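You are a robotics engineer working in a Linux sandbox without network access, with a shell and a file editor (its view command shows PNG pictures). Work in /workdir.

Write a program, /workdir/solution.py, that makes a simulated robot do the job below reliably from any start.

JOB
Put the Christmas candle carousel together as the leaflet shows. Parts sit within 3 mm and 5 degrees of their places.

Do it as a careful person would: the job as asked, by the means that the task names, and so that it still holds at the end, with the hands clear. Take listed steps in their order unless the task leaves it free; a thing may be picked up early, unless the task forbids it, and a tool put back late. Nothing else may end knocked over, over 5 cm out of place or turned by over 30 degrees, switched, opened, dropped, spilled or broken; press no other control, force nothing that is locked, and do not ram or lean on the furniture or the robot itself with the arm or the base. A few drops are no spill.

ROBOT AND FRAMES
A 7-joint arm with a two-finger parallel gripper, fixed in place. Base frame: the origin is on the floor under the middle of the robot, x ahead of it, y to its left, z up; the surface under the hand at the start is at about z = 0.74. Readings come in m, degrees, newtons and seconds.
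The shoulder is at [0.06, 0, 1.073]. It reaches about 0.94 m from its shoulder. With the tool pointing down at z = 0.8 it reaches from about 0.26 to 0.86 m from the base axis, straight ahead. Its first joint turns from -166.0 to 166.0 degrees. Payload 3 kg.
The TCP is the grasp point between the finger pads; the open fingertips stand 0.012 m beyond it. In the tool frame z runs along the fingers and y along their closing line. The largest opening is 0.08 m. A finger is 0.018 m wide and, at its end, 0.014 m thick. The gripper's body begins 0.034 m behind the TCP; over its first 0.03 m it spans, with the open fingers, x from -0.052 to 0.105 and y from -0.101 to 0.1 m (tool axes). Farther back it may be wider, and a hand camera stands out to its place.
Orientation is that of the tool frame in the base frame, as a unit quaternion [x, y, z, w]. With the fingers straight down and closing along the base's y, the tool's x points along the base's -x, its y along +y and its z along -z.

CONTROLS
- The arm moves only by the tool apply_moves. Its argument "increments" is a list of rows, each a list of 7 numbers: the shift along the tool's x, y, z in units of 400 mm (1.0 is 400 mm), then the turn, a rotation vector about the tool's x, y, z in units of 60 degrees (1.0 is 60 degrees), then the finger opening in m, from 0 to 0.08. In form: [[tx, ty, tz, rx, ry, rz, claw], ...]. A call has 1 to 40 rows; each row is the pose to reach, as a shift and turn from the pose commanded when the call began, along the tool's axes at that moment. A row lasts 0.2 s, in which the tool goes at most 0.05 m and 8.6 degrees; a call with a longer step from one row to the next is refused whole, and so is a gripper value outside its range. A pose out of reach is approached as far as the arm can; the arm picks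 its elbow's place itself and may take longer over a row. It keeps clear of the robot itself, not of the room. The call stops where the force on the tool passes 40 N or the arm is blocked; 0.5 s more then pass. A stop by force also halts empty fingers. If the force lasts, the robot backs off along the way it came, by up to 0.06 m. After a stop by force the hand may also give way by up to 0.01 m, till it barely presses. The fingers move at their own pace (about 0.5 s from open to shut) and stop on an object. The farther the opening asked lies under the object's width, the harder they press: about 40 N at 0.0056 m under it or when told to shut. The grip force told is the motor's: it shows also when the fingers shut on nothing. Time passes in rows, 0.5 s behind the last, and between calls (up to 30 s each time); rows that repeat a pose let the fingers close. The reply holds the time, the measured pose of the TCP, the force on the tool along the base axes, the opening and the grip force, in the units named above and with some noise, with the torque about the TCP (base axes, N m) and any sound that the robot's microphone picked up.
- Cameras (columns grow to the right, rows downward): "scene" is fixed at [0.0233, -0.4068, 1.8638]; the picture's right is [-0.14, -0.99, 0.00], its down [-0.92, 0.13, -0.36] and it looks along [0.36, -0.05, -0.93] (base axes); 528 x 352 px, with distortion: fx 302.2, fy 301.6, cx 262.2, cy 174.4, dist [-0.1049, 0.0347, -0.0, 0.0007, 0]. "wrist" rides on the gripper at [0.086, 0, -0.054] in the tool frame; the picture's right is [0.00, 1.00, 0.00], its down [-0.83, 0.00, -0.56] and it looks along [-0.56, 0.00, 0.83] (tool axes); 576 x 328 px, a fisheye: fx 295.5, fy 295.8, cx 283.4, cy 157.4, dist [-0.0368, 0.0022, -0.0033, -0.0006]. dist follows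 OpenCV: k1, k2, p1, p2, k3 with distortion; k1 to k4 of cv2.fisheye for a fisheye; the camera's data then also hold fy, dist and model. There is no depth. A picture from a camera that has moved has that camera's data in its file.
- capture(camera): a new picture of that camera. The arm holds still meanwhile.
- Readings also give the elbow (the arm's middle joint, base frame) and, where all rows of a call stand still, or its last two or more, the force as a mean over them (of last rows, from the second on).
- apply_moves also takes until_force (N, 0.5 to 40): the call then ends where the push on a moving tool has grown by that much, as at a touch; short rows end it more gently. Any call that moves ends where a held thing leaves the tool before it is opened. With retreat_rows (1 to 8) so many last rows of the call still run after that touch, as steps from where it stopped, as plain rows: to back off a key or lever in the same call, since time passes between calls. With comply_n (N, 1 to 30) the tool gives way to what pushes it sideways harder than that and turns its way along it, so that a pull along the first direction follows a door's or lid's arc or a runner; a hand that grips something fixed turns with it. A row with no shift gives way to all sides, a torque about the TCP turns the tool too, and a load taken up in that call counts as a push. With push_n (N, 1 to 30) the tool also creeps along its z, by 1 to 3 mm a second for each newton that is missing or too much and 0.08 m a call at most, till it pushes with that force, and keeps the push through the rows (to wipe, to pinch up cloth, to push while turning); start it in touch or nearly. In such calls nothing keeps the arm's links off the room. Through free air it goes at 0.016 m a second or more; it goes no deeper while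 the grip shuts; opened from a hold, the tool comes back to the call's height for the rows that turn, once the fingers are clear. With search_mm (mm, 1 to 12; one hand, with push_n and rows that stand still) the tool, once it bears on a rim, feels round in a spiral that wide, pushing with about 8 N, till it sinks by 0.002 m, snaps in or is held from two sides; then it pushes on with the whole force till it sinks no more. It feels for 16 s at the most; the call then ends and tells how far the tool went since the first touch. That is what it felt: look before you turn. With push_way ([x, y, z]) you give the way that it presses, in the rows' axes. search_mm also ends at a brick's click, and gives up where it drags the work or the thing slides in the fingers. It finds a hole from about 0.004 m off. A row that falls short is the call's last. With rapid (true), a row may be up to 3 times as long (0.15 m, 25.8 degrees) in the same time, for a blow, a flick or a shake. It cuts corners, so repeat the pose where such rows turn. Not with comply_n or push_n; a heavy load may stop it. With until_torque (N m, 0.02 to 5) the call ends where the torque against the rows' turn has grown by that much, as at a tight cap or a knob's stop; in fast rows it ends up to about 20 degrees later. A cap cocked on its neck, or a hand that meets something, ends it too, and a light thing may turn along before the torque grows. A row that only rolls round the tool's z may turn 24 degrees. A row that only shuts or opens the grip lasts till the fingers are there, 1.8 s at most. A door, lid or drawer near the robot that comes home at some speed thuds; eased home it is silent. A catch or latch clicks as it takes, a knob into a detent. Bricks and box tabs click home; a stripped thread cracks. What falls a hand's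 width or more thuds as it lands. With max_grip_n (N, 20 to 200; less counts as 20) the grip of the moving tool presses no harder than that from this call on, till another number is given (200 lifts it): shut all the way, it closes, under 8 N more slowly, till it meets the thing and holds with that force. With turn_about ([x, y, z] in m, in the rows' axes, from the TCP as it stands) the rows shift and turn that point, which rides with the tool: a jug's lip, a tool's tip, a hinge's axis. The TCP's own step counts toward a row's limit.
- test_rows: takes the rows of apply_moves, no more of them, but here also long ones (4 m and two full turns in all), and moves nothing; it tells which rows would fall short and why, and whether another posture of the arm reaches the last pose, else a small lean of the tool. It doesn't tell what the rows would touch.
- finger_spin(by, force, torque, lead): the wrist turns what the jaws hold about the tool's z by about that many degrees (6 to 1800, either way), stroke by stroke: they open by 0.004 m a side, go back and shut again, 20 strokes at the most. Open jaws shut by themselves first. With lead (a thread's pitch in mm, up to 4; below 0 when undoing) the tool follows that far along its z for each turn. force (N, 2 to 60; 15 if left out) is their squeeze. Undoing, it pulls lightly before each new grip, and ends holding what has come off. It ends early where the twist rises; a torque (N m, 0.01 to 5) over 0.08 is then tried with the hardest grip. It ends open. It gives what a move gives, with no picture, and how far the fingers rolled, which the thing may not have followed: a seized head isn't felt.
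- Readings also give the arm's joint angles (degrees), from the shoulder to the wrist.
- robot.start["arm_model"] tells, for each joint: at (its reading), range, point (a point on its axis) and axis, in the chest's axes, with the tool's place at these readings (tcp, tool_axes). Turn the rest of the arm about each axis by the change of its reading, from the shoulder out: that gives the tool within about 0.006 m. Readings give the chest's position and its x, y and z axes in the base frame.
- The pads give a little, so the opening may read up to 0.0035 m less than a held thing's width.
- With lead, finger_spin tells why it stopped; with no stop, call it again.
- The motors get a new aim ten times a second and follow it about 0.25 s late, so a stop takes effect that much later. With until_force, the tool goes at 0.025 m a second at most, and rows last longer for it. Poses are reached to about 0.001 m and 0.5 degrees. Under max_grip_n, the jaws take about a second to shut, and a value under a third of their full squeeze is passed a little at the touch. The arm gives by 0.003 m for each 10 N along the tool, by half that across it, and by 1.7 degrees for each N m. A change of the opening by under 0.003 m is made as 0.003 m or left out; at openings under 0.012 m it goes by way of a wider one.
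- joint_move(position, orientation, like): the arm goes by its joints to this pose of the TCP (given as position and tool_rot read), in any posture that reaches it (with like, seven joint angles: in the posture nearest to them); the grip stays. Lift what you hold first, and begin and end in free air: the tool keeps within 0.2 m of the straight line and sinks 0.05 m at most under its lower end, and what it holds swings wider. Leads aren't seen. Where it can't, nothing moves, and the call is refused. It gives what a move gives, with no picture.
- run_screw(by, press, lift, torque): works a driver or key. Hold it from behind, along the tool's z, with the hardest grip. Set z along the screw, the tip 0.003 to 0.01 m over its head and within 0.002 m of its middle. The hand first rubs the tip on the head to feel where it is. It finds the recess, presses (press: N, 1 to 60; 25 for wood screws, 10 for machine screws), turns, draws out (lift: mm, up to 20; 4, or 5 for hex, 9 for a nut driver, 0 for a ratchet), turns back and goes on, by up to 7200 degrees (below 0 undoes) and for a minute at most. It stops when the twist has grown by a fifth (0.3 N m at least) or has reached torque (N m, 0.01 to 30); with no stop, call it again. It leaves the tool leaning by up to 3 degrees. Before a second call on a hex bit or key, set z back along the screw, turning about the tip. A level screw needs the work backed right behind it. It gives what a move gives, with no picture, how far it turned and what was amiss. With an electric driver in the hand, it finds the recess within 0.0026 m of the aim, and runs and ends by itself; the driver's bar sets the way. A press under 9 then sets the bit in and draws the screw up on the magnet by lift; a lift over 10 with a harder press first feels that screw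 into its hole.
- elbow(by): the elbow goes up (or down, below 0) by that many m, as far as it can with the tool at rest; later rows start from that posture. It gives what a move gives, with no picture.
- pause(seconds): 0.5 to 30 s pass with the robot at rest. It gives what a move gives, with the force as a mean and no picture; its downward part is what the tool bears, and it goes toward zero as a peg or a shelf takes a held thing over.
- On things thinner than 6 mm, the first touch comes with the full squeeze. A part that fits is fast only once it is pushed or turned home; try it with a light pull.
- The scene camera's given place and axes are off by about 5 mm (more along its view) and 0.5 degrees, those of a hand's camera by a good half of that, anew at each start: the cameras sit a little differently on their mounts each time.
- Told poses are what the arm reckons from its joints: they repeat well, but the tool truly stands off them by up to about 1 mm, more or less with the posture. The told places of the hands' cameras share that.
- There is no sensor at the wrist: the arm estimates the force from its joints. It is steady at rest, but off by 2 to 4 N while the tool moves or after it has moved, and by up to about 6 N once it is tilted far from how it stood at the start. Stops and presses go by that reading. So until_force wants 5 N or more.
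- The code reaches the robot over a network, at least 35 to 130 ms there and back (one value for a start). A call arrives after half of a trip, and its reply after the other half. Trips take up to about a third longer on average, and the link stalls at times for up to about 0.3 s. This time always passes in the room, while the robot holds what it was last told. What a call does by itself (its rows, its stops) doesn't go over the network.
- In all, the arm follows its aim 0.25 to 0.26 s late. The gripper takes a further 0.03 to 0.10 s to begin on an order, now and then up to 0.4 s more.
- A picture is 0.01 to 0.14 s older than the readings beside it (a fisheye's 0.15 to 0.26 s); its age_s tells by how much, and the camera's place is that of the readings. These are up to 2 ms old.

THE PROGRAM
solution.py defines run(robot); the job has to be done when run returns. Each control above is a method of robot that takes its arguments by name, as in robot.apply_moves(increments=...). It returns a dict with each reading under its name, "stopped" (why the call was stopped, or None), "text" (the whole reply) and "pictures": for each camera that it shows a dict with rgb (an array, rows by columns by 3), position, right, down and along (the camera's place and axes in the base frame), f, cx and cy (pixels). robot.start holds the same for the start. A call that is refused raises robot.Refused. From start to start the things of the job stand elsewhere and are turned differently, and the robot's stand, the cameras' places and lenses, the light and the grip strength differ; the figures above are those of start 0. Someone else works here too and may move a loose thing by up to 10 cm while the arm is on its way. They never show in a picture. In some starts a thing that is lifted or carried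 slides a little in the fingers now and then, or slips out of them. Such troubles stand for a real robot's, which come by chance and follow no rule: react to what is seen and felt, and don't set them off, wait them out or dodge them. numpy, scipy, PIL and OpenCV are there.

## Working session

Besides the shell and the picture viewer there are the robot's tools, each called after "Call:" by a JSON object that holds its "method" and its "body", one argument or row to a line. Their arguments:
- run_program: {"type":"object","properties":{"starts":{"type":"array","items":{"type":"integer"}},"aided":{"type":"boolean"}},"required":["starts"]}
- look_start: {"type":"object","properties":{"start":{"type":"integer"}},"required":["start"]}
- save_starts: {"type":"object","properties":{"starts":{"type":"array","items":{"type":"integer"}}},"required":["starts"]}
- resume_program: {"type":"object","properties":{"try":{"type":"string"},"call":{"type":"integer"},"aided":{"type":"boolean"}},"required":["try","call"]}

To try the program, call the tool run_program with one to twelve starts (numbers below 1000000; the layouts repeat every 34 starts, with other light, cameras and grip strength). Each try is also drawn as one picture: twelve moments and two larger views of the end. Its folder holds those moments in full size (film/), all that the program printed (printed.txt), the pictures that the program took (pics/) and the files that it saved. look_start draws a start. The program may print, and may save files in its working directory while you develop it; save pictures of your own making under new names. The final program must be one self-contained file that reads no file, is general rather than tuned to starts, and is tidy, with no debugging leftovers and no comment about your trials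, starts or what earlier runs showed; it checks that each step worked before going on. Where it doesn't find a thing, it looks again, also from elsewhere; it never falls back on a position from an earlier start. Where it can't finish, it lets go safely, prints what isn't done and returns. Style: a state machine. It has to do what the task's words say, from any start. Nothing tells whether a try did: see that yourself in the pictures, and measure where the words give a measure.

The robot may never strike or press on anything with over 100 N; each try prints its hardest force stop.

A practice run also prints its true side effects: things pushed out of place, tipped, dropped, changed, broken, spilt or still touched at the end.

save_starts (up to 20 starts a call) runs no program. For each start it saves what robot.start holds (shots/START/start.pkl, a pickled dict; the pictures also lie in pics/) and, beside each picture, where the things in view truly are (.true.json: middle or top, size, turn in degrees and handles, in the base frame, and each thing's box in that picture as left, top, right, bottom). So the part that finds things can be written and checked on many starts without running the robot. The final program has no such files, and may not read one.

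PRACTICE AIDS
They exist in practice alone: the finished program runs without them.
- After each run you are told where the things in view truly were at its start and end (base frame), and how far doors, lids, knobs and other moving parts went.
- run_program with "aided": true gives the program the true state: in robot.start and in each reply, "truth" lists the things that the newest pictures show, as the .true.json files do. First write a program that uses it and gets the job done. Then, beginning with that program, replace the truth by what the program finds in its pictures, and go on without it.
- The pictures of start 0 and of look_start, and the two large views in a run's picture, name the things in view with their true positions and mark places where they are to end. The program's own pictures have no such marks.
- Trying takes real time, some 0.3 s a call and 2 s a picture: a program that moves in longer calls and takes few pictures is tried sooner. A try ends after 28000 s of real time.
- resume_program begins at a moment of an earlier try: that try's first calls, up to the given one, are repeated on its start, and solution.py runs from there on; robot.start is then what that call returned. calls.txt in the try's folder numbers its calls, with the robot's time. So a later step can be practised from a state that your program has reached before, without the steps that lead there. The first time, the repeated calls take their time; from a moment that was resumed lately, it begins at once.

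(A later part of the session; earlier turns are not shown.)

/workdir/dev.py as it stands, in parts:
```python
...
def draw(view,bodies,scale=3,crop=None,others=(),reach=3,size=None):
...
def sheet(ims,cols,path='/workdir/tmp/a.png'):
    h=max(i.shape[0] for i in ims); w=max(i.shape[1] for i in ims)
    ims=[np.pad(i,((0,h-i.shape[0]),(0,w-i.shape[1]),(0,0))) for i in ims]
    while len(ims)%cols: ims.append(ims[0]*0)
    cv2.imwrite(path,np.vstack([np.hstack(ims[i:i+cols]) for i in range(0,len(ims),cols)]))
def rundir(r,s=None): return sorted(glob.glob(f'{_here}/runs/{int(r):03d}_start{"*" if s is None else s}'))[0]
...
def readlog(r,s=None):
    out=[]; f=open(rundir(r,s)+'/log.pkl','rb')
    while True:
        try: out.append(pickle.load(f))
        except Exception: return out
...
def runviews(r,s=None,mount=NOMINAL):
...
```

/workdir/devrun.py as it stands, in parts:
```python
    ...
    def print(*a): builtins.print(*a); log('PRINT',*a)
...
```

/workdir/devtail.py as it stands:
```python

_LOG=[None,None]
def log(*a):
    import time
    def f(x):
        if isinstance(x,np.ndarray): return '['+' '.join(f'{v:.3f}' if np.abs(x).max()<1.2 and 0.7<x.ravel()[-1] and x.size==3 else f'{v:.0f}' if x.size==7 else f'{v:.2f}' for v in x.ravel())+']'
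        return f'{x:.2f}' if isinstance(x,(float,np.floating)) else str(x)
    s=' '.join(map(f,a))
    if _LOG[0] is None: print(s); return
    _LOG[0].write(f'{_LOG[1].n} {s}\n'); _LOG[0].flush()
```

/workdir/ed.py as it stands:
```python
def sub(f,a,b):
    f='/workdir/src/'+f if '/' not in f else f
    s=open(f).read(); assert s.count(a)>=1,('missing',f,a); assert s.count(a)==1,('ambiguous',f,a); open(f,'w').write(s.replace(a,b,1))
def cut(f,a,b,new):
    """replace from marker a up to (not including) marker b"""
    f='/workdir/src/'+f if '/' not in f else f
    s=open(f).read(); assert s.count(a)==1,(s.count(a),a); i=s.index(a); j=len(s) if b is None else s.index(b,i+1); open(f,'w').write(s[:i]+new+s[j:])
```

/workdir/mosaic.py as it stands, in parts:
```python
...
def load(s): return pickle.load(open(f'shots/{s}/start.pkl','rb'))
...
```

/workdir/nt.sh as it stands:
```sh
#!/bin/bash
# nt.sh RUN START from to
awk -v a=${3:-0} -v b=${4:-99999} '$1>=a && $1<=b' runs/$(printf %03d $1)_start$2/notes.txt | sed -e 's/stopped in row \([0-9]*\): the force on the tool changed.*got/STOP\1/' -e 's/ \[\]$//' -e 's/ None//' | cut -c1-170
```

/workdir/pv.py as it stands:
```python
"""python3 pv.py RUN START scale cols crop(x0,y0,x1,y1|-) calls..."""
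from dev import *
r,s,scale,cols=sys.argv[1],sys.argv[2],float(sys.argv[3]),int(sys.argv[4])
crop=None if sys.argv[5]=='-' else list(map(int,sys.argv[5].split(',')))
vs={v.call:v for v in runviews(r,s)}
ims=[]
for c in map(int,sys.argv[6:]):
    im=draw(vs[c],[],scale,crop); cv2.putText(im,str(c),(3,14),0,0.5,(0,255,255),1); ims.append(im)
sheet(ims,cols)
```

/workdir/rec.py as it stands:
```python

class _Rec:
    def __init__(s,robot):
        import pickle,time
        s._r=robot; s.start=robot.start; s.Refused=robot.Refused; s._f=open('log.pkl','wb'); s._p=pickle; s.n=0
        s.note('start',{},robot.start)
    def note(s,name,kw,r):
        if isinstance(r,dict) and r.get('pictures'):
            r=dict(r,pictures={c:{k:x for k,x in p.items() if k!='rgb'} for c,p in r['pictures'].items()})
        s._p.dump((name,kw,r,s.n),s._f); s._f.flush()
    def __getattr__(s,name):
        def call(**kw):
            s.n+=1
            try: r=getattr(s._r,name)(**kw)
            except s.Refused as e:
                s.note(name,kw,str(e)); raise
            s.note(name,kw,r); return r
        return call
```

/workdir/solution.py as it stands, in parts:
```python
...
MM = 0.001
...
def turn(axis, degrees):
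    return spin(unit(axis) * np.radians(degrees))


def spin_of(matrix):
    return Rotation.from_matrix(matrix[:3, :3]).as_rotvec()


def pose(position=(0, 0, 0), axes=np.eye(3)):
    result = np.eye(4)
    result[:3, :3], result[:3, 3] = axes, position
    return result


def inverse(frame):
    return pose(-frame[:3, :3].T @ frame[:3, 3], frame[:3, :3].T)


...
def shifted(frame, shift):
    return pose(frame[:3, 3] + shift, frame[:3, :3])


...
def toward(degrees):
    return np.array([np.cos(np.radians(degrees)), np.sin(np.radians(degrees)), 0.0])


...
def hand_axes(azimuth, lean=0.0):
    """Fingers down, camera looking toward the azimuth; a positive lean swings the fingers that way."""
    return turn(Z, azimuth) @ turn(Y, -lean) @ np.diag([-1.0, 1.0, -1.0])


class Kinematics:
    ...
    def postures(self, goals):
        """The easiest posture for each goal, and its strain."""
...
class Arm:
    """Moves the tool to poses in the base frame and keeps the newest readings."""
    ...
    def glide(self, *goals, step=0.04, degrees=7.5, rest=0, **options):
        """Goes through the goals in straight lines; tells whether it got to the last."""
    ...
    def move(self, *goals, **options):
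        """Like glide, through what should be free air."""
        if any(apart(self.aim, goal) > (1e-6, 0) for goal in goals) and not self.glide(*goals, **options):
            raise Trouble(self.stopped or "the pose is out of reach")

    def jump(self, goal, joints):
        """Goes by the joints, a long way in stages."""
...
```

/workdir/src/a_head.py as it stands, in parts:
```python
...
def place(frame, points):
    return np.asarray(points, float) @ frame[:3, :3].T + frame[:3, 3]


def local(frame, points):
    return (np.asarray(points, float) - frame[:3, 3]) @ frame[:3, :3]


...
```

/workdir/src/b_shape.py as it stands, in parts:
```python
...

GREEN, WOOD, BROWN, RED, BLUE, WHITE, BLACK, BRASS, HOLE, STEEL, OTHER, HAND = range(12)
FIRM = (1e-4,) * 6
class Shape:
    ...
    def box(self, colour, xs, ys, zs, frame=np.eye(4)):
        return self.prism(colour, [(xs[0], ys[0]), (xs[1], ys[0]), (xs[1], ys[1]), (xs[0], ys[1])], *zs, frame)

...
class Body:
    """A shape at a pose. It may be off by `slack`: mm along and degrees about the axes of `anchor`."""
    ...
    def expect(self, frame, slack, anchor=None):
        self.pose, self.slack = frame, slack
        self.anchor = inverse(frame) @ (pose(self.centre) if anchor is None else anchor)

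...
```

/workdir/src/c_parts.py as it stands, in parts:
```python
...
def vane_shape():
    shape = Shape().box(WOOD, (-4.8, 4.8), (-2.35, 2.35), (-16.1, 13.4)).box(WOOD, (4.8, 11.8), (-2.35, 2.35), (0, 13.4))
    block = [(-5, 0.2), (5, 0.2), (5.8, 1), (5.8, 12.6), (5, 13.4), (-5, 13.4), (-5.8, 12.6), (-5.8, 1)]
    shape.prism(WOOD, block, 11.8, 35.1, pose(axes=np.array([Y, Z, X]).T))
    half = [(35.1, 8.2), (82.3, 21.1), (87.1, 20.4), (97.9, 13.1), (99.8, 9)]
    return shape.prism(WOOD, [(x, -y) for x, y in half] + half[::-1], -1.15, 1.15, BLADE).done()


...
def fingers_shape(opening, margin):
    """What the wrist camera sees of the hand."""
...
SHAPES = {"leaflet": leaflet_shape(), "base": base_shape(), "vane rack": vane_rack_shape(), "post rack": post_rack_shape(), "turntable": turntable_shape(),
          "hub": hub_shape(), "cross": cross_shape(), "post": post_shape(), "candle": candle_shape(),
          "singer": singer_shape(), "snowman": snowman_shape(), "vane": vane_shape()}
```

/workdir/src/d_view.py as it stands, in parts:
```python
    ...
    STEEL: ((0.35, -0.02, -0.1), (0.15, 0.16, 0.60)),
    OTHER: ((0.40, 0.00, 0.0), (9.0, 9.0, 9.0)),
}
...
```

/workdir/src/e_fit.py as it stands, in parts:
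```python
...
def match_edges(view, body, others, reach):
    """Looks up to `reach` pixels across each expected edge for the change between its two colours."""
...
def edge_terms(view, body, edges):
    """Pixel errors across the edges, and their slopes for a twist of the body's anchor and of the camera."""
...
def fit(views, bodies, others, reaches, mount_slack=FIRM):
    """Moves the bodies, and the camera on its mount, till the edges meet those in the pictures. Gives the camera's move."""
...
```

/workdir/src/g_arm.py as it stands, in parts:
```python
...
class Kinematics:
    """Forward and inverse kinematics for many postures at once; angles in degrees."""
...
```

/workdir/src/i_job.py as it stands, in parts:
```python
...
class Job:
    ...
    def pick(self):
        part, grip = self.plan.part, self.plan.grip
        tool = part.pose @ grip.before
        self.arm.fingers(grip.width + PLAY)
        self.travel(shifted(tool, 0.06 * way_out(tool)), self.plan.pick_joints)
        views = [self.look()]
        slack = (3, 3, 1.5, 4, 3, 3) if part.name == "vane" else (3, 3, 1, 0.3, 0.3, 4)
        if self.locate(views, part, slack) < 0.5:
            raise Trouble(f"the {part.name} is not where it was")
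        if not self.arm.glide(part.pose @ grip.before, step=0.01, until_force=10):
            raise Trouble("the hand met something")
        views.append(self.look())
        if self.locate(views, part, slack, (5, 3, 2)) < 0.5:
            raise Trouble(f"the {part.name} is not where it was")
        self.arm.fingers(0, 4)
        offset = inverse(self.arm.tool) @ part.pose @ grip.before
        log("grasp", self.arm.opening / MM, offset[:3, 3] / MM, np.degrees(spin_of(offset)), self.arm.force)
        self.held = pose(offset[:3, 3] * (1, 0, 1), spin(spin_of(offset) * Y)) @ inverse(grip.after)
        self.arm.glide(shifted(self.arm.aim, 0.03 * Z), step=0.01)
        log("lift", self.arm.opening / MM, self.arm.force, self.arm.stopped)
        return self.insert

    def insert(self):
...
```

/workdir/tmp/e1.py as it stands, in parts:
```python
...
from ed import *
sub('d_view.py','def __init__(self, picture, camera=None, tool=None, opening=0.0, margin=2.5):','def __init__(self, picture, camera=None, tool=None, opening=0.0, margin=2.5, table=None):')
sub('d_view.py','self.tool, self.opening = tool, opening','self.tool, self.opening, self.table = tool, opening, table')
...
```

View /workdir/runs/013_start8/film.png

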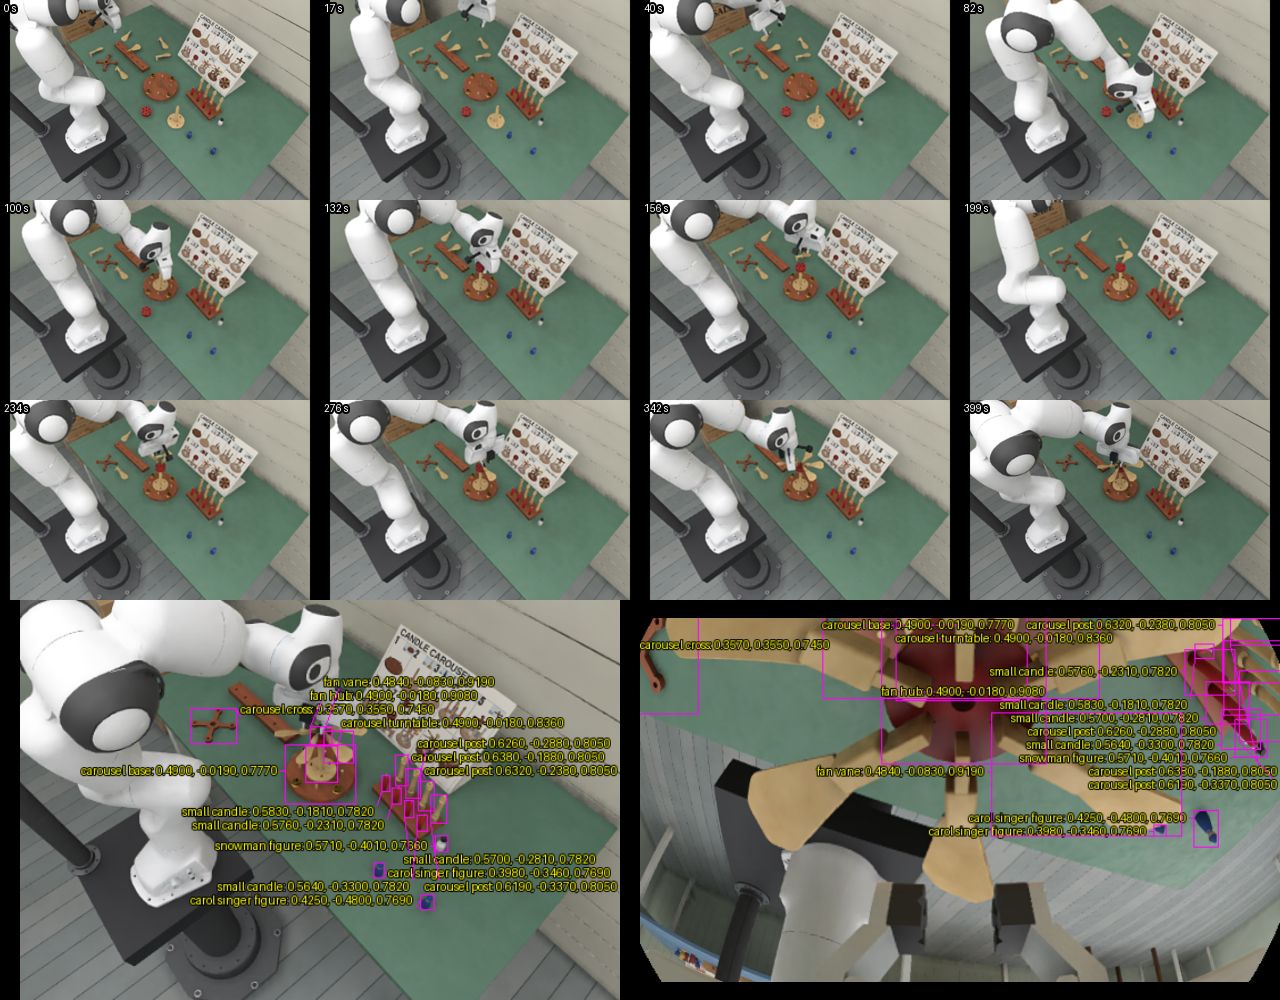

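```bash
cd /workdir && for s in 3 4 5 8 25; do echo "== $s"; ./nt.sh 13 $s 85 | grep -E "PLAN|grasp|down|search|press|seated|PRINT" | cut -c1-120 | sed 's/\[24.00 0.00 //'; done; python3 pv.py 13 1 1.15 4 130,0,430,328 125 132 135 139 208 216 219 225
```

```text
== 3
88 seated [0.53 0.05 -0.12] [-0.03 -0.18 -0.24]
88 PLAN vane [0.370 0.559 0.764] 0.54 15.80] lean -0.00 roll 0.00 [61 39 0 108 0 37 7] [46 8 0 129 -0 42 -16
98 grasp 10.80 [-0.29 0.13 1.21] [-0.02 -0.21 0.14] [-2.04 -1.59 1.28]
108 down [0.69 0.85 -0.25] [-1.30 -1.50 2.20] STOP11
114 seated [-0.212 -0.286 0.997] [0.21 3.75 0.23]
114 PLAN vane [0.327 0.590 0.764] 0.56 15.80] lean -0.00 roll 0.00 [66 40 -0 105 -1 39 12] [48 -1 0 141 -1 4
123 grasp 10.80 [-0.22 -0.41 1.41] [-0.69 -0.57 -0.05] [-1.80 0.67 1.70]
134 down [0.54 0.32 0.51] [-1.50 0.10 1.80] STOP11
140 seated [-0.63 0.34 1.49] [-1.51 4.73 -0.12]
140 PLAN vane [-0.028 0.585 0.749] 1.19 13.80] lean 10.00 roll 14.00 [110 41 -6 106 -19 50 54] [46 5 2 135 1
151 grasp 11.20 [0.45 0.04 -0.15] [-0.02 0.53 -0.21] [-0.18 -0.20 1.31]
163 down [-0.03 0.56 -0.62] [-2.50 -1.00 6.80]
169 seated [-2.20 0.14 3.02] [0.20 2.52 -0.08]
169 PLAN vane [0.004 0.464 0.748] 2.93 13.80] lean -0.00 roll 19.00 [28 56 56 130 -49 34 -190] [43 7 -1 131 
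180 grasp 11.20 [-0.44 0.65 0.13] [0.18 0.27 0.21] [-4.13 -1.65 2.80]
192 down [0.57 1.04 14.23] [-0.20 0.80 2.90] STOP6
193 search [4.47 -0.36 9.03] [-1.65 -0.33 8.88]
194 press [4.67 -0.46 -4.67] [-0.60 0.80 9.60]
200 seated [-1.50 -0.08 2.86] [-1.33 4.32 -0.32]
200 PRINT no plan ('vane',)
200 PRINT seated 6 real 405 cpu 36
== 4
94 grasp 11.00 [-0.503 -0.038 0.994] [-0.33 -0.08 0.46] [-0.42 -1.90 3.87]
104 down [0.352 0.102 1.080] [0.00 -1.70 3.70] STOP11
110 seated [-1.45 -0.37 1.48] [-3.51 -0.65 -0.29]
110 PLAN vane [0.408 0.692 0.763] 0.05 13.80] lean -0.00 roll 0.00 [63 63 0 62 0 59 14] [47 24 0 106 -0 52 -
119 grasp 11.00 [-0.384 0.167 1.037] [0.04 0.05 0.12] [-0.19 -1.45 4.60]
129 down [-0.20 0.99 15.94] [-1.60 0.40 2.90] STOP5
130 search [-0.70 -2.51 -2.06] [-1.47 -0.35 8.42] stopped in row 6: it sank and bears again, or is held from two sides; 
136 seated [-0.54 0.01 1.50] [0.68 3.73 -0.26]
136 PLAN vane [0.367 0.727 0.763] 0.28 13.80] lean -0.00 roll 0.00 [67 67 0 54 1 62 17] [41 31 -0 95 -2 57 5
146 grasp 11.00 [-0.73 -0.02 1.34] [0.04 -0.59 0.04] [0.60 -1.37 2.15]
157 down [1.15 -0.37 17.09] [-0.50 -2.90 4.30] STOP4
158 search [-1.55 0.73 0.39] [1.14 -1.20 7.94] stopped in row 6: it sank and bears again, or is held from two sides; the
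164 seated [-2.14 -0.01 4.47] [-0.02 5.51 0.06]
164 PLAN vane [0.222 0.470 0.749] 2.66 13.80] lean -10.00 roll 14.00 [62 35 6 117 17 48 -60] [44 26 -0 101 -
174 grasp 11.00 [-0.020 -0.070 0.733] [0.20 -0.04 -0.24] [2.08 -2.30 4.49]
183 PRINT insert: the hub is not where it was
183 PRINT seated 5 real 311 cpu 37
== 5
89 seated [-0.65 0.10 1.23] [0.055 -0.611 0.881]
89 PLAN vane [0.380 0.465 0.762] 0.31 13.80] lean -0.00 roll 0.00 [55 30 1 125 2 28 9] [37 9 0 130 -0 41 19]
99 grasp 11.00 [-0.071 0.584 1.168] [0.28 -0.34 0.26] [-0.45 2.81 -0.01]
109 down [0.021 0.245 0.719] [0.90 2.20 1.90] STOP11
115 seated [-1.29 -0.41 2.06] [-2.81 0.93 0.01]
115 PLAN vane [0.240 0.785 0.748] 1.12 13.80] lean -0.00 roll 14.00 [69 69 9 60 15 34 -166] [43 3 0 137 1 42
125 grasp 11.20 [-0.58 0.68 2.59] [0.46 -0.55 0.32] [1.13 2.77 4.38]
136 down [0.38 0.15 -0.31] [1.00 2.50 6.40]
142 seated [-0.80 0.12 1.82] [1.18 3.26 -0.13]
142 PLAN vane [0.383 0.634 0.747] 1.50 13.80] lean 10.00 roll 14.00 [49 53 13 90 22 29 -168] [39 7 2 134 10 
152 grasp 11.20 [-0.81 1.14 1.77] [0.38 -0.56 0.18] [-0.57 4.84 1.82]
163 down [0.22 0.18 5.74] [-0.20 1.80 -0.80] STOP8
164 press [0.92 0.68 0.14] [-1.80 1.60 10.60]
170 seated [-0.70 -0.29 1.30] [-0.06 1.98 0.13]
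170 PLAN vane [0.302 0.669 0.747] 1.25 13.80] lean 10.00 roll 14.00 [57 54 11 87 21 33 -174] [40 5 -3 134 -1
180 grasp 11.20 [0.20 -0.10 0.36] [0.25 -0.17 -0.26] [0.53 3.60 0.74]
192 down [0.26 -0.26 15.62] [1.50 2.60 1.90] STOP5
193 search [5.26 -3.36 -5.98] [1.59 0.24 8.33] stopped in row 6: it sank and bears again, or is held from two sides; the
199 seated [-0.34 -0.06 0.54] [0.00 1.82 1.14]
199 PLAN vane [0.237 0.316 0.747] 2.59 15.80] lean 22.00 roll 14.00 [102 30 -35 137 24 49 97] [38 9 1 125 5 
200 PRINT pick: the arm finds no clear way
209 PLAN vane [0.237 0.315 0.748] 2.56 15.80] lean 22.00 roll 14.00 [100 29 -33 138 23 48 97] [38 9 1 125 5 
218 grasp 12.10 [0.29 -0.19 2.34] [-0.16 -0.19 0.28] [2.22 2.90 6.04]
230 down [0.31 0.07 14.93] [-0.40 1.90 1.50] STOP5
231 search [-14.99 -10.83 -2.47] [0.83 2.09 7.35] stopped in row 6: it sank and bears again, or is held from two sides; 
237 seated [0.34 -2.04 0.02] [-0.02 -0.14 -4.28]
237 PLAN vane [0.100 0.599 0.749] 5.87 15.80] lean -0.00 roll 30.00 [98 40 -7 108 -20 46 -143] [36 -0 -0 139
248 grasp 11.00 [-1.86 -0.98 4.40] [-0.06 -0.55 0.04] [1.27 2.30 5.18]
255 PRINT insert: the hub is not where it was
255 PRINT seated 7 real 449 cpu 36
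== 8
85 down [0.367 -0.049 1.080] [0.10 -1.30 1.50] STOP11
91 seated [0.08 -0.36 0.65] [-0.03 -0.48 0.33]
91 PLAN vane [0.547 0.322 0.763] 0.05 13.80] lean -0.00 roll 0.00 [33 33 1 121 3 29 31] [-0 -1 -0 143 -0 38 
101 grasp 11.20 [0.37 0.18 0.02] [0.12 -0.11 0.01] [0.73 -0.16 1.55]
111 down [0.59 0.01 0.01] [0.30 1.20 2.10] STOP11
117 seated [-1.20 -0.35 1.51] [-1.64 0.27 -0.29]
117 PLAN vane [0.602 0.484 0.749] 0.92 13.80] lean -0.00 roll 14.00 [30 55 11 86 23 27 -184] [-7 -6 -0 148 -
124 PRINT pick: the hand met something
133 PLAN vane [0.357 0.487 0.748] 1.43 13.80] lean 10.00 roll 14.00 [69 42 -4 104 -14 56 66] [-0 -5 1 148 15
142 grasp 11.40 [0.41 0.72 -1.26] [0.21 -0.05 -0.25] [-0.750 0.020 0.900]
154 down [0.68 -0.22 -0.09] [-0.300 0.400 1.100] STOP11
160 seated [-1.10 -0.12 1.53] [0.18 2.69 -0.18]
160 PLAN vane [0.603 0.485 0.747] 1.44 15.80] lean -0.00 roll 14.00 [27 56 15 87 21 26 -184] [-7 -6 -0 148 -
170 grasp 11.20 [0.05 0.20 0.50] [0.20 0.02 0.22] [-0.14 -1.03 3.36]
182 down [0.36 -0.28 -0.97] [0.90 0.40 6.70]
188 seated [-0.260 0.158 0.829] [0.01 2.76 -0.29]
188 PLAN vane [0.665 0.157 0.746] 1.69 15.80] lean 10.00 roll 14.00 [27 45 -7 100 -20 51 49] [-3 -3 -2 146 -
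198 grasp 11.20 [0.04 0.47 1.50] [0.18 -0.13 0.01] [0.46 1.21 3.21]
209 down [0.82 0.01 -0.01] [-0.700 -0.800 0.900] STOP11
215 seated [-1.18 -0.10 1.94] [0.59 3.23 0.16]
215 PLAN vane [0.743 0.254 0.747] 2.79 15.80] lean -10.00 roll 19.00 [25 70 -17 55 44 72 102] [2 -14 -0 157 
225 grasp 11.40 [0.37 0.51 -0.14] [-0.11 0.36 0.07] [-0.83 0.80 2.89]
237 down [-0.06 0.67 16.36] [1.30 1.00 3.50] STOP4
238 search [0.64 -1.33 -1.94] [-1.66 1.98 6.32] stopped in row 6: it sank and bears again, or is held from two sides; th
244 seated [-0.22 -0.22 1.69] [-0.40 3.16 0.06]
244 PLAN vane [0.371 0.215 0.747] 4.56 13.80] lean -0.00 roll 25.00 [29 20 7 148 37 21 90] [30 -14 -36 153 -
255 grasp 14.30 [0.37 0.42 -0.96] [-0.36 -0.06 -0.18] [-0.19 -0.63 4.67]
267 down [0.43 -0.04 10.92] [0.70 0.40 0.50] STOP7
268 press [0.23 -0.34 -2.88] [-1.20 -1.00 9.30]
274 seated [-0.32 -0.26 -0.07] [0.57 3.42 -1.05]
274 PRINT seated 8 real 454 cpu 36
== 25
92 down [0.41 0.37 1.57] [-0.10 1.40 0.40] STOP11
93 press [0.81 0.57 1.57] [-0.80 0.70 10.00]
99 seated [0.00 0.21 1.25] [0.06 -0.42 0.07]
99 PLAN vane [0.481 0.576 0.764] 0.03 13.80] lean -0.00 roll 0.00 [53 49 1 88 1 47 8] [29 51 -0 60 -0 68 80]
109 grasp 11.10 [-0.245 0.483 0.752] [0.42 -0.81 -0.29] [-1.40 -0.11 -2.32]
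119 down [0.51 -0.10 6.70] [-0.10 1.60 -1.50] STOP10
120 press [0.81 -0.20 -0.10] [-0.70 1.00 5.40]
126 seated [0.77 -0.10 -0.96] [0.06 3.32 0.23]
126 PLAN vane [0.404 0.652 0.764] 0.04 13.80] lean -0.00 roll 0.00 [62 54 0 79 1 51 17] [34 48 1 65 1 67 -96
136 grasp 11.10 [0.16 0.66 0.62] [0.01 -0.58 0.05] [1.03 1.76 -0.33]
146 down [0.11 1.08 15.75] [2.00 0.00 -1.00] STOP5
147 search [-0.59 0.98 -2.55] [0.14 1.44 4.56] stopped in row 6: it sank and bears again, or is held from two sides; the
153 seated [-1.37 0.20 2.96] [0.60 4.62 -0.00]
153 PLAN vane [0.458 0.301 0.748] 1.78 13.80] lean 10.00 roll 14.00 [66 34 -20 147 21 -17 -63] [31 52 -0 62 
158 PRINT pick: it found no way there; nothing moved
168 PLAN vane [0.573 0.320 0.748] 4.08 13.80] lean -0.00 roll 30.00 [29 42 3 104 9 44 77] [32 40 1 80 2 60 -
177 grasp 11.30 [-0.638 0.171 0.788] [0.02 -0.26 0.55] [0.98 0.51 -2.02]
189 down [0.54 0.44 11.72] [2.10 1.40 0.30] STOP7
190 press [0.04 -0.06 -0.78] [-1.80 -0.40 6.20]
196 seated [-0.431 -0.226 1.099] [-0.10 3.18 -0.29]
196 PRINT no plan ('vane',)
196 PRINT seated 5 real 331 cpu 37
```

View /workdir/tmp/a.png

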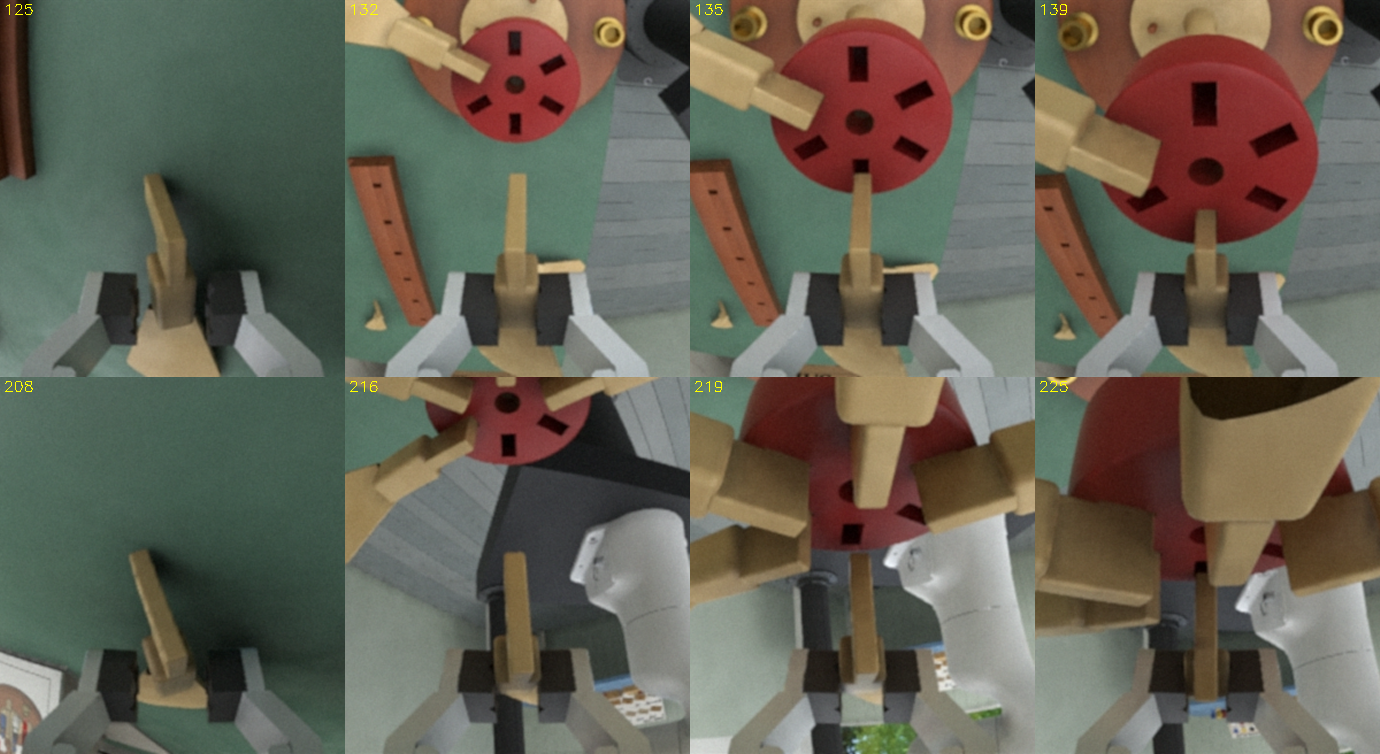

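```bash
cd /workdir && cat > tmp/exp1.py <<'E'

def run(robot):
    r=_Rec(robot); _LOG[:]=open('notes.txt','w'),r
    arm=Arm(r); K=arm.kinematics; rng=np.random.default_rng(1)
    for rad,bear,az in ((0.5,30,30),(0.75,-20,100)):
        goal=pose(rad*toward(bear)+1.1*Z,hand_axes(az))
        j,s=K.postures([goal]); arm.jump(shifted(goal,0.03*Z),j[0])
        R=turn(Z,bear)
        def err(g): return (arm.tool-g)[:3,3]@R/MM, np.degrees(spin_of(arm.tool@inverse(g)))@R
        for mode in (0,1,2,0,1,2):
            g0=shifted(goal,rng.normal(size=3)*0.002)
            arm.move(shifted(g0,0.03*Z)); bias=np.zeros(3); out=[]
            for h in (10,8,6,4,2,0,-4):
                g=shifted(g0,h*MM*Z)
                arm.glide(shifted(g,bias),step=0.01 if h==10 else 0.002,rest=3 if mode==2 else 0)
                e,a=err(g); out.append(e)
                if mode and h>0: bias-=0.7*(arm.tool-g)[:3,3]*(1,1,0)
            out=np.array(out)
            log(mode,'rad',' '.join(f'{v:5.1f}' for v in out[:,0]),'| tan',' '.join(f'{v:5.1f}' for v in out[:,1]),'| z',' '.join(f'{v:4.1f}' for v in out[:,2]),a)
E
cat src/[a-h]_*.py rec.py devtail.py tmp/exp1.py > solution.py; for s in 3 4 25; do ./nt.sh 13 $s 85 | grep -B1 -E " down " | grep -v '^--' | cut -d']' -f1 | paste - -; done
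```

```text
107 miss [0.09 0.55 0.15	108 down [0.69 0.85 -0.25
133 miss [0.04 0.12 -0.19	134 down [0.54 0.32 0.51
162 miss [-0.63 0.06 -0.22	163 down [-0.03 0.56 -0.62
191 miss [-0.13 0.34 0.13	192 down [0.57 1.04 14.23
103 miss [0.55 0.40 0.18	104 down [0.352 0.102 1.080
128 miss [0.00 -0.11 0.24	129 down [-0.20 0.99 15.94
156 miss [0.15 0.13 -0.11	157 down [1.15 -0.37 17.09
91 miss [0.21 0.57 0.17	92 down [0.41 0.37 1.57
118 miss [0.21 -0.50 -0.00	119 down [0.51 -0.10 6.70
145 miss [0.21 0.28 -0.05	146 down [0.11 1.08 15.75
188 miss [0.24 0.54 0.02	189 down [0.54 0.44 11.72
```

Call:
{"method": "run_program", "body": {
  "starts": [3]
}}

```text
start 3: the program ran to its end; ended at 125 s after 99 calls; force stops 0; side effects: none; picture: runs/014_start3/film.png
truly, at the start (base frame, m): carousel base middle [0.413, 0.346, 0.777], turned -37.0 degrees; carousel turntable middle [0.312, 0.186, 0.814], turned 53.0 degrees; snowman figure middle [0.517, 0.004, 0.766], turned -9.0 degrees; carol singer figure middle [0.539, 0.113, 0.769], turned 92.0 degrees; carol singer figure middle [0.707, 0.031, 0.769], turned -134.0 degrees; carousel post middle [0.588, 0.287, 0.805], turned -44.0 degrees; small candle middle [0.55, 0.247, 0.782], turned -44.0 degrees; carousel post middle [0.625, 0.252, 0.805], turned -44.0 degrees; small candle middle [0.586, 0.212, 0.782], turned -44.0 degrees; carousel post middle [0.661, 0.218, 0.805], turned -44.0 degrees; small candle middle [0.622, 0.177, 0.782], turned -44.0 degrees; carousel post middle [0.697, 0.183, 0.805], turned -44.0 degrees; small candle middle [0.658, 0.143, 0.782], turned -44.0 degrees; carousel cross middle [0.111, 0.495, 0.745], turned -44.0 degrees; fan hub middle [0.236, 0.419, 0.751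], turned -13.0 degrees; fan vane middle [-0.029, 0.584, 0.747], turned 61.0 degrees
truly, at the end (base frame, m): carousel base middle [0.413, 0.346, 0.777], turned -37.0 degrees; carousel turntable middle [0.312, 0.186, 0.814], turned 53.0 degrees; snowman figure middle [0.517, 0.004, 0.766], turned -9.0 degrees; carol singer figure middle [0.539, 0.113, 0.769], turned 92.0 degrees; carol singer figure middle [0.707, 0.031, 0.769], turned -134.0 degrees; carousel post middle [0.588, 0.287, 0.805], turned -44.0 degrees; small candle middle [0.55, 0.247, 0.782], turned -44.0 degrees; carousel post middle [0.625, 0.252, 0.805], turned -44.0 degrees; small candle middle [0.586, 0.212, 0.782], turned -44.0 degrees; carousel post middle [0.661, 0.218, 0.805], turned -44.0 degrees; small candle middle [0.622, 0.177, 0.782], turned -44.0 degrees; carousel post middle [0.697, 0.183, 0.805], turned -44.0 degrees; small candle middle [0.658, 0.143, 0.782], turned -44.0 degrees; carousel cross middle [0.111, 0.495, 0.745], turned -44.0 degrees; fan hub middle [0.236, 0.419, 0.751], turned -13.0 degrees; fan vane middle [-0.029, 0.584, 0.747], turned 61.0 degrees
```

```bash
cd /workdir && cat runs/014_start3/notes.txt
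```

```text
9 0 rad   0.0  -0.0  -0.3  -0.1  -0.3  -0.4  -0.0 | tan   0.6   0.3   0.6   0.6   0.1   0.3  -0.3 | z -0.1  0.0 -0.1 -0.7  0.1  0.3  0.0 [0.03 0.11 0.13]
17 1 rad   0.1  -0.0  -0.0  -0.4   0.1  -0.2  -0.0 | tan   0.0   0.1   0.4  -0.6   0.4  -0.3  -0.0 | z  0.3  0.3  0.0  0.2 -0.2  0.4  0.4 [0.03 0.11 0.13]
25 2 rad  -0.0  -0.0  -0.1  -0.1   0.2  -0.0   0.2 | tan  -0.2  -0.2  -0.0  -0.1  -0.0   0.1   0.0 | z  0.1 -0.3  0.4  0.1  0.1 -0.1  0.2 [0.00 0.00 0.13]
33 0 rad  -0.2  -0.4  -0.3  -0.3  -0.0   0.0  -0.0 | tan   0.1   0.2  -0.0  -0.1   0.2  -0.2  -0.3 | z -0.5  0.0  0.3  0.2  0.2  0.0  0.1 [0.03 0.11 0.13]
41 1 rad  -0.0  -0.1   0.0   0.3  -0.1  -0.0  -0.1 | tan   0.3  -0.1   0.1   0.1   0.1  -0.2  -0.1 | z -0.5 -0.3  0.4  0.3  0.1 -0.1  0.2 [0.03 0.11 0.13]
49 2 rad  -0.1  -0.3   0.4  -0.5  -0.1  -0.1  -0.0 | tan  -0.3  -0.4  -0.1   0.4   0.4   0.5   0.4 | z  0.1 -0.4  0.4  0.3  0.1 -0.0  0.4 [0.00 0.00 0.13]
59 0 rad   0.5   0.1   0.4   0.2   0.1   0.1   0.2 | tan   0.2   0.2   0.1   0.1  -0.0   0.2   0.2 | z -0.3  0.1  0.1  0.2 -0.4  0.3  0.1 [-0.15 -0.07 0.07]
67 1 rad  -0.3  -0.1  -0.2   0.3   0.3   0.2   0.3 | tan  -0.2  -0.2   1.0  -0.4  -0.4  -0.3  -0.1 | z  0.3  0.4  0.1 -0.0  0.2  0.4  0.3 [-0.15 -0.07 0.07]
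75 2 rad  -0.1  -0.4  -0.3   0.7   0.1  -0.2  -0.2 | tan  -0.1  -0.0   0.1   0.3   0.1   0.1   0.0 | z  0.1 -0.1  0.1 -0.4 -0.2  0.2  0.4 [-0.15 -0.07 0.07]
83 0 rad  -0.5  -0.5  -0.7  -0.3  -0.3  -0.3  -0.5 | tan   0.1   0.1  -0.2   0.1  -0.0  -0.0   0.0 | z  0.4  0.1  0.2 -0.1  0.4  0.2 -0.0 [-0.15 -0.07 0.07]
91 1 rad  -0.5  -0.1  -0.1   0.1   0.5   0.1   0.4 | tan   0.1   0.1   0.3  -0.9   0.7   0.4  -0.1 | z  0.2 -0.6  0.2 -0.5  0.1  0.1 -0.4 [-0.15 -0.07 0.07]
99 2 rad  -0.1   0.2  -0.1  -0.3  -0.1  -0.1  -0.1 | tan   0.4  -0.2  -0.4   0.7  -0.4  -0.2  -0.3 | z  0.7  0.5 -0.3  0.4  0.1 -0.1  0.3 [-0.15 -0.07 0.07]
```

```bash
cd /workdir && cat > tmp/t10.py <<'E'
import sys; sys.path.insert(0,'/workdir')
from dev import *
L=readlog(14,3); K=Kinematics(L[0][2])
for it in L[2:26]+L[60:76]:
    r=it[2]; inc=np.array(it[1].get('increments',[[0]*7]))[-1]
    print(it[3],np.round(np.array(r['position'])/MM,1),np.round(inc[:3]*400,2),r['tool_rot'])
print(L[5][2]['text'])
E
python3 tmp/t10.py
```

```text
2 [ 433.5  251.9 1130.3] [-1.42  1.08 -0.66] [-0.26, 0.966, 0.0, 0.0]
3 [ 433.4  252.2 1110.6] [ 0.  0. 20.] [-0.26, 0.966, 0.0, -0.001]
4 [ 433.5  251.9 1108.7] [0. 0. 2.] [-0.26, 0.966, 0.0, -0.001]
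5 [ 433.2  252.  1106.6] [0. 0. 2.] [-0.26, 0.966, 0.0, 0.0]
6 [ 433.3  252.1 1104. ] [0. 0. 2.] [-0.26, 0.966, 0.0, 0.0]
7 [ 433.4  251.6 1102.8] [0. 0. 2.] [-0.26, 0.966, 0.0, 0.0]
8 [ 433.2  251.7 1101. ] [0. 0. 2.] [-0.26, 0.966, 0.0, 0.0]
9 [ 433.8  251.4 1096.7] [0. 0. 4.] [-0.26, 0.966, 0.0, -0.001]
10 [ 430.   252.  1131.3] [  2.77   1.79 -34.23] [-0.26, 0.966, 0.0, 0.0]
11 [ 430.5  251.9 1111.2] [ 0.  0. 20.] [-0.26, 0.966, 0.0, 0.0]
12 [ 430.3  251.9 1109.2] [ 0.09 -0.02  2.  ] [-0.26, 0.966, 0.0, 0.0]
13 [ 430.2  252.1 1106.9] [-0.03 -0.09  2.  ] [-0.26, 0.966, 0.0, -0.001]
14 [ 430.3  251.1 1105.1] [-0.02 -0.25  2.  ] [-0.26, 0.966, 0.0, 0.0]
15 [ 430.3  252.2 1102.7] [-0.31  0.39  2.  ] [-0.26, 0.966, 0.0, 0.0]
16 [ 430.4  251.5 1101.3] [ 0.07 -0.27  2.  ] [-0.26, 0.966, 0.0, 0.0]
17 [ 430.4  251.8 1097.3] [0. 0. 4.] [-0.26, 0.966, 0.0, -0.001]
18 [ 431.4  251.1 1130.9] [ -0.79  -1.09 -33.84] [-0.26, 0.966, 0.0, 0.0]
19 [ 432.   251.  1110.8] [ 0.  0. 20.] [-0.26, 0.966, 0.0, 0.0]
20 [ 432.   251.  1108.4] [-0.02  0.12  2.  ] [-0.26, 0.966, 0.0, 0.0]
21 [ 431.9  251.1 1107.1] [-0.02  0.12  2.  ] [-0.26, 0.966, 0.0, 0.0]
22 [ 431.9  251.  1104.8] [-0.05  0.02  2.  ] [-0.26, 0.966, 0.0, 0.0]
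23 [ 432.1  251.2 1102.8] [-0.08  0.08  2.  ] [-0.26, 0.966, 0.0, 0.0]
24 [ 431.9  251.2 1100.6] [0.11 0.03 2.  ] [-0.26, 0.966, 0.0, 0.0]
25 [ 432.1  251.3 1096.9] [0. 0. 4.] [-0.26, 0.966, 0.0, 0.0]
60 [ 703.9 -253.6 1132.5] [ -2.88  -1.54 -36.  ] [0.766, -0.642, 0.002, 0.0]
61 [ 703.9 -254.  1112.3] [ 0.  0. 20.] [0.766, -0.642, 0.001, 0.001]
62 [ 704.  -254.1 1110.4] [-0.01 -0.23  2.  ] [0.766, -0.642, 0.001, 0.001]
63 [ 704.4 -252.9 1108.1] [-0.09 -0.17  2.  ] [0.766, -0.642, 0.001, 0.001]
64 [ 704.4 -254.4 1106. ] [0.69 0.25 2.  ] [0.766, -0.642, 0.001, 0.001]
65 [ 704.4 -254.4 1104.2] [-0.35  0.07  2.  ] [0.766, -0.642, 0.001, 0.001]
66 [ 704.3 -254.3 1102.4] [-0.35  0.07  2.  ] [0.766, -0.642, 0.001, 0.001]
67 [ 704.5 -254.1 1098.3] [0. 0. 4.] [0.766, -0.642, 0.001, 0.001]
68 [ 698.6 -260.  1129.1] [  5.54   5.92 -31.64] [0.766, -0.642, 0.001, 0.001]
69 [ 699.2 -260.3 1109.8] [ 0.  0. 20.] [0.766, -0.642, 0.001, 0.001]
70 [ 699.  -260.2 1107.6] [ 0.01 -0.1   2.  ] [0.766, -0.642, 0.001, 0.001]
71 [ 699.1 -260.1 1105.8] [ 0.11 -0.23  2.  ] [0.766, -0.642, 0.001, 0.001]
72 [ 700.1 -260.3 1103.3] [ 0.16 -0.15  2.  ] [0.766, -0.642, 0.001, 0.001]
73 [ 699.5 -260.2 1101.5] [-0.1   0.52  2.  ] [0.766, -0.642, 0.001, 0.001]
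74 [ 699.2 -260.1 1099.9] [0.05 0.12 2.  ] [0.766, -0.642, 0.001, 0.001]
75 [ 699.2 -260.2 1096.1] [0. 0. 4.] [0.766, -0.642, 0.001, 0.001]
time: 6.1
position: [0.4332, 0.252, 1.1066]
tool_rot: [-0.26, 0.966, 0.0, 0.0]
contact_force: [-0.6, -1.5, 1.8]
moment: [0.12, -0.08, -0.07]
width: 0.08
grasp_force: 0.0
joint angles: [32.6, -18.3, 1.3, 132.9, 0.4, 65.4, 3.6]
elbow: [0.0418, -0.01, 1.3991]
joints allow a turn about the tool's z of: [120.0, -220.0]
chest position: [-0.0002, -0.0002, 1.0729]
chest axes: [[1.0, 0.0, 0.0], [0.0, 1.0, 0.0], [0.0, 0.0, 1.0]]
```

```bash
cd /workdir && cat > tmp/e2.py <<'E'
import sys; sys.path.insert(0,'/workdir')
from ed import *
sub('b_shape.py','HOLE, STEEL, OTHER, HAND = range(12)','HOLE, STEEL, TOP, OTHER, HAND = range(13)')
sub('d_view.py','    OTHER: ((0.40','    TOP: ((0.42, 0.19, 0.0), (0.07, 0.10, 0.5)),\n    OTHER: ((0.40')
E
python3 tmp/e2.py; cat >> dev.py <<'E'
def episodes(r,s,name='insert'):
    """states of that name, with the views and replies up to the next state"""
    fs=sorted(glob.glob(rundir(r,s)+'/states/*.pkl')); calls=sorted({int(os.path.basename(f)[:4]) for f in fs})+[99999]; L=readlog(r,s); out=[]
    V=runviews(r,s)
    for f in fs:
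        if not f.endswith(name+'.pkl'): continue
        c=int(os.path.basename(f)[:4]); e=calls[calls.index(c)+1]
        d=pickle.load(open(f,'rb')); d['B']=[Body(n,SHAPES[n],p) for n,p in d['bodies']]; d['call']=c
        d['V']=[v for v in V if c<v.call<=e]; d['L']=[it for it in L if c<it[3]<=e]; d['prev']=[v for v in V if v.call<=c][-2:]
        for v in d['V']+d['prev']: v.camera=v.tool@d['d']['mount']; v.table=d['d']['table']; v.hand=[Body('hand',fingers_shape(v.opening,1.5),v.tool)]
        out.append(d)
    return out
def toolof(r): return pose(r['position'],Rotation.from_quat(r['tool_rot']).as_matrix())
E
cat > tmp/t11.py <<'E'
import sys; sys.path.insert(0,'/workdir')
from dev import *
ims=[]
for s,k in ((1,3),(3,5),(4,4),(25,3),(8,6),(5,5)):
    d=episodes(13,s)[k]; p=d['B'][d['plan'][0]]; v=d['V'][0]
    p.expect(v.tool@d['d']['held'],(3,1.5,3,2,5,2),v.tool); fit([v],[p],d['B'],(10,5,3,2,2))
    ims.append(draw(v,[p],4.5,(235,135,330,328),d['B']))
sheet(ims[:3],3)
E
python3 tmp/t11.py
```

```text
(no output)
```

View /workdir/tmp/a.png

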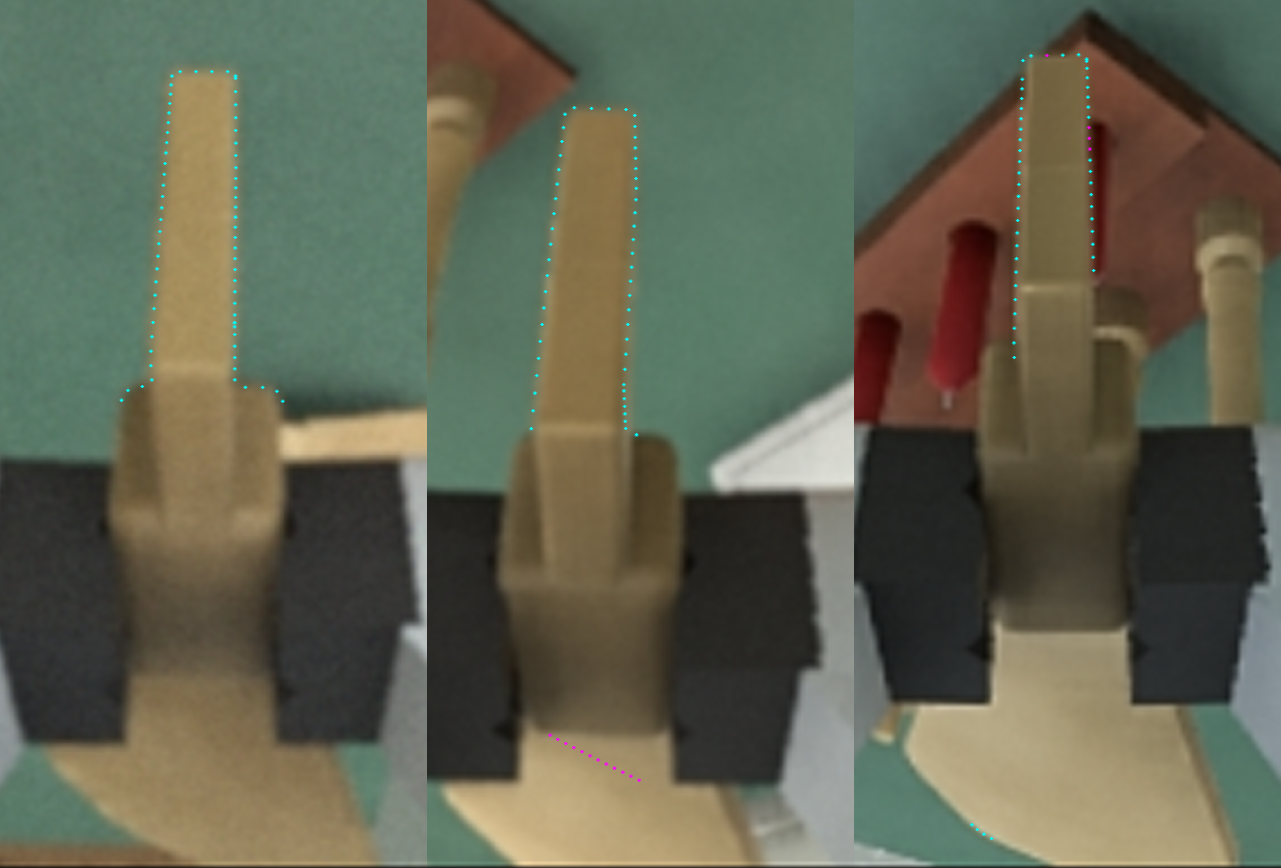

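```bash
cd /workdir && cat > tmp/e3.py <<'E'
import sys; sys.path.insert(0,'/workdir')
from ed import *
sub('c_parts.py','''    half = [(35.1''','''    shape.box(TOP, (-4.6, 11.8), (-2.35, 2.35), (13.4, 13.45)).box(TOP, (11.8, 34.9), (-5, 5), (13.4, 13.45))
    half = [(35.1''')
E
python3 tmp/e3.py; cat > tmp/t11.py <<'E'
import sys; sys.path.insert(0,'/workdir')
from dev import *
ims=[]
def met(v,b,o):
    e=match_edges(v,b,o,2.5); err,_=edge_terms(v,b,e); return np.sum(e.found*np.exp(-0.5*err**2)),len(err)
for s in (1,3,4,5,8,25):
  for k,d in enumerate(episodes(13,s)):
    p=d['B'][d['plan'][0]]
    if p.name!='vane' or len(d['V'])<2: continue
    out=[]
    for v in d['V'][:2]:
        res=[]
        for a in (0,-6,6,-12,12):
            p.expect(v.tool@pose(axes=turn(Y,a))@d['d']['held'],(3,1.5,3,2,5,2),v.tool); fit([v],[p],d['B'],(12,6,3,2)); m,n=met(v,p,d['B']); res.append((m/(n+6),m,a,p.pose))
        best=max(res,key=lambda x:x[0]); p.pose=best[3]; h=inverse(v.tool)@p.pose
        out.append(h)
        if (s,k) in ((1,3),(3,5),(4,4)) and v is d['V'][0]: ims.append(draw(v,[p],4.5,(235,135,330,328),d['B']))
        if v is d['V'][0]: txt=' '.join(f'{r[0]:.2f}/{np.degrees(spin_of(inverse(v.tool)@r[3]@inverse(d["d"]["held"])))[1]:.0f}' for r in res)
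    down=[it for it in d['L'] if it[1].get('until_force')==7][-1]; T=toolof(down[2]); hub=[b for b in d['B'] if b.name=='hub'][0]
    hub.expect(hub.pose,(3,3,2,1,1,4)); fit(d['V'][:2],[hub],d['B'],(8,4,2))
    print(s,k,txt,'| tip z',*[f'{local(hub.pose,place(T@h,(0,0,-.0161)))[2]/MM-23:.1f}' for h in out],'F',down[2]['contact_force'][2],'dry',np.degrees(spin_of(out[1]@inverse(out[0])))[1].round(1))
sheet(ims[:3],3)
E
python3 tmp/t11.py
```

```text
1 2 0.72/2 0.71/2 0.72/2 0.70/2 0.73/3 | tip z -13.7 -16.0 F 4.0 dry -2.6
1 3 0.78/4 0.77/2 0.79/4 0.77/3 0.78/4 | tip z -16.6 -17.1 F 1.4 dry -1.8
1 4 0.72/5 0.68/3 0.72/5 0.68/3 0.72/5 | tip z -15.4 -15.4 F 2.7 dry -0.0
1 5 0.79/2 0.77/3 0.78/3 0.77/3 0.78/3 | tip z -12.5 -12.5 F 1.5 dry 0.2
1 6 0.79/6 0.65/5 0.79/6 0.50/1 0.67/8 | tip z -3.3 -3.1 F 1.4 dry -0.0
3 2 0.67/-2 0.67/-2 0.70/0 0.67/-2 0.70/0 | tip z -16.4 -16.1 F 2.2 dry 0.2
3 3 0.73/3 0.77/-1 0.74/4 0.77/-1 0.73/4 | tip z -17.8 -17.2 F 1.8 dry 0.5
3 4 0.69/3 0.73/3 0.71/3 0.54/-9 0.70/3 | tip z -15.5 -15.6 F 6.8 dry -0.1
3 5 0.79/1 0.79/1 0.77/3 0.79/1 0.77/3 | tip z -3.8 -3.9 F 2.9 dry 0.0
4 2 0.80/-2 0.80/-2 0.79/-0 0.80/-2 0.79/-0 | tip z -16.9 -14.1 F 3.7 dry 1.1
4 3 0.83/-2 0.83/-2 0.82/-2 0.83/-2 0.70/3 | tip z -2.4 -2.1 F 2.9 dry 0.3
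4 4 0.67/-0 0.67/0 0.66/-0 0.67/0 0.59/4 | tip z 1.4 0.3 F 4.3 dry -0.1Traceback (most recent call last):
  File "/workdir/tmp/t11.py", line 19, in <module>
    down=[it for it in d['L'] if it[1].get('until_force')==7][-1]; T=toolof(down[2]); hub=[b for b in d['B'] if b.name=='hub'][0]
         ~~~~~~~~~~~~~~~~~~~~~~~~~~~~~~~~~~~~~~~~~~~~~~~~~~~~^^^^
IndexError: list index out of range
```

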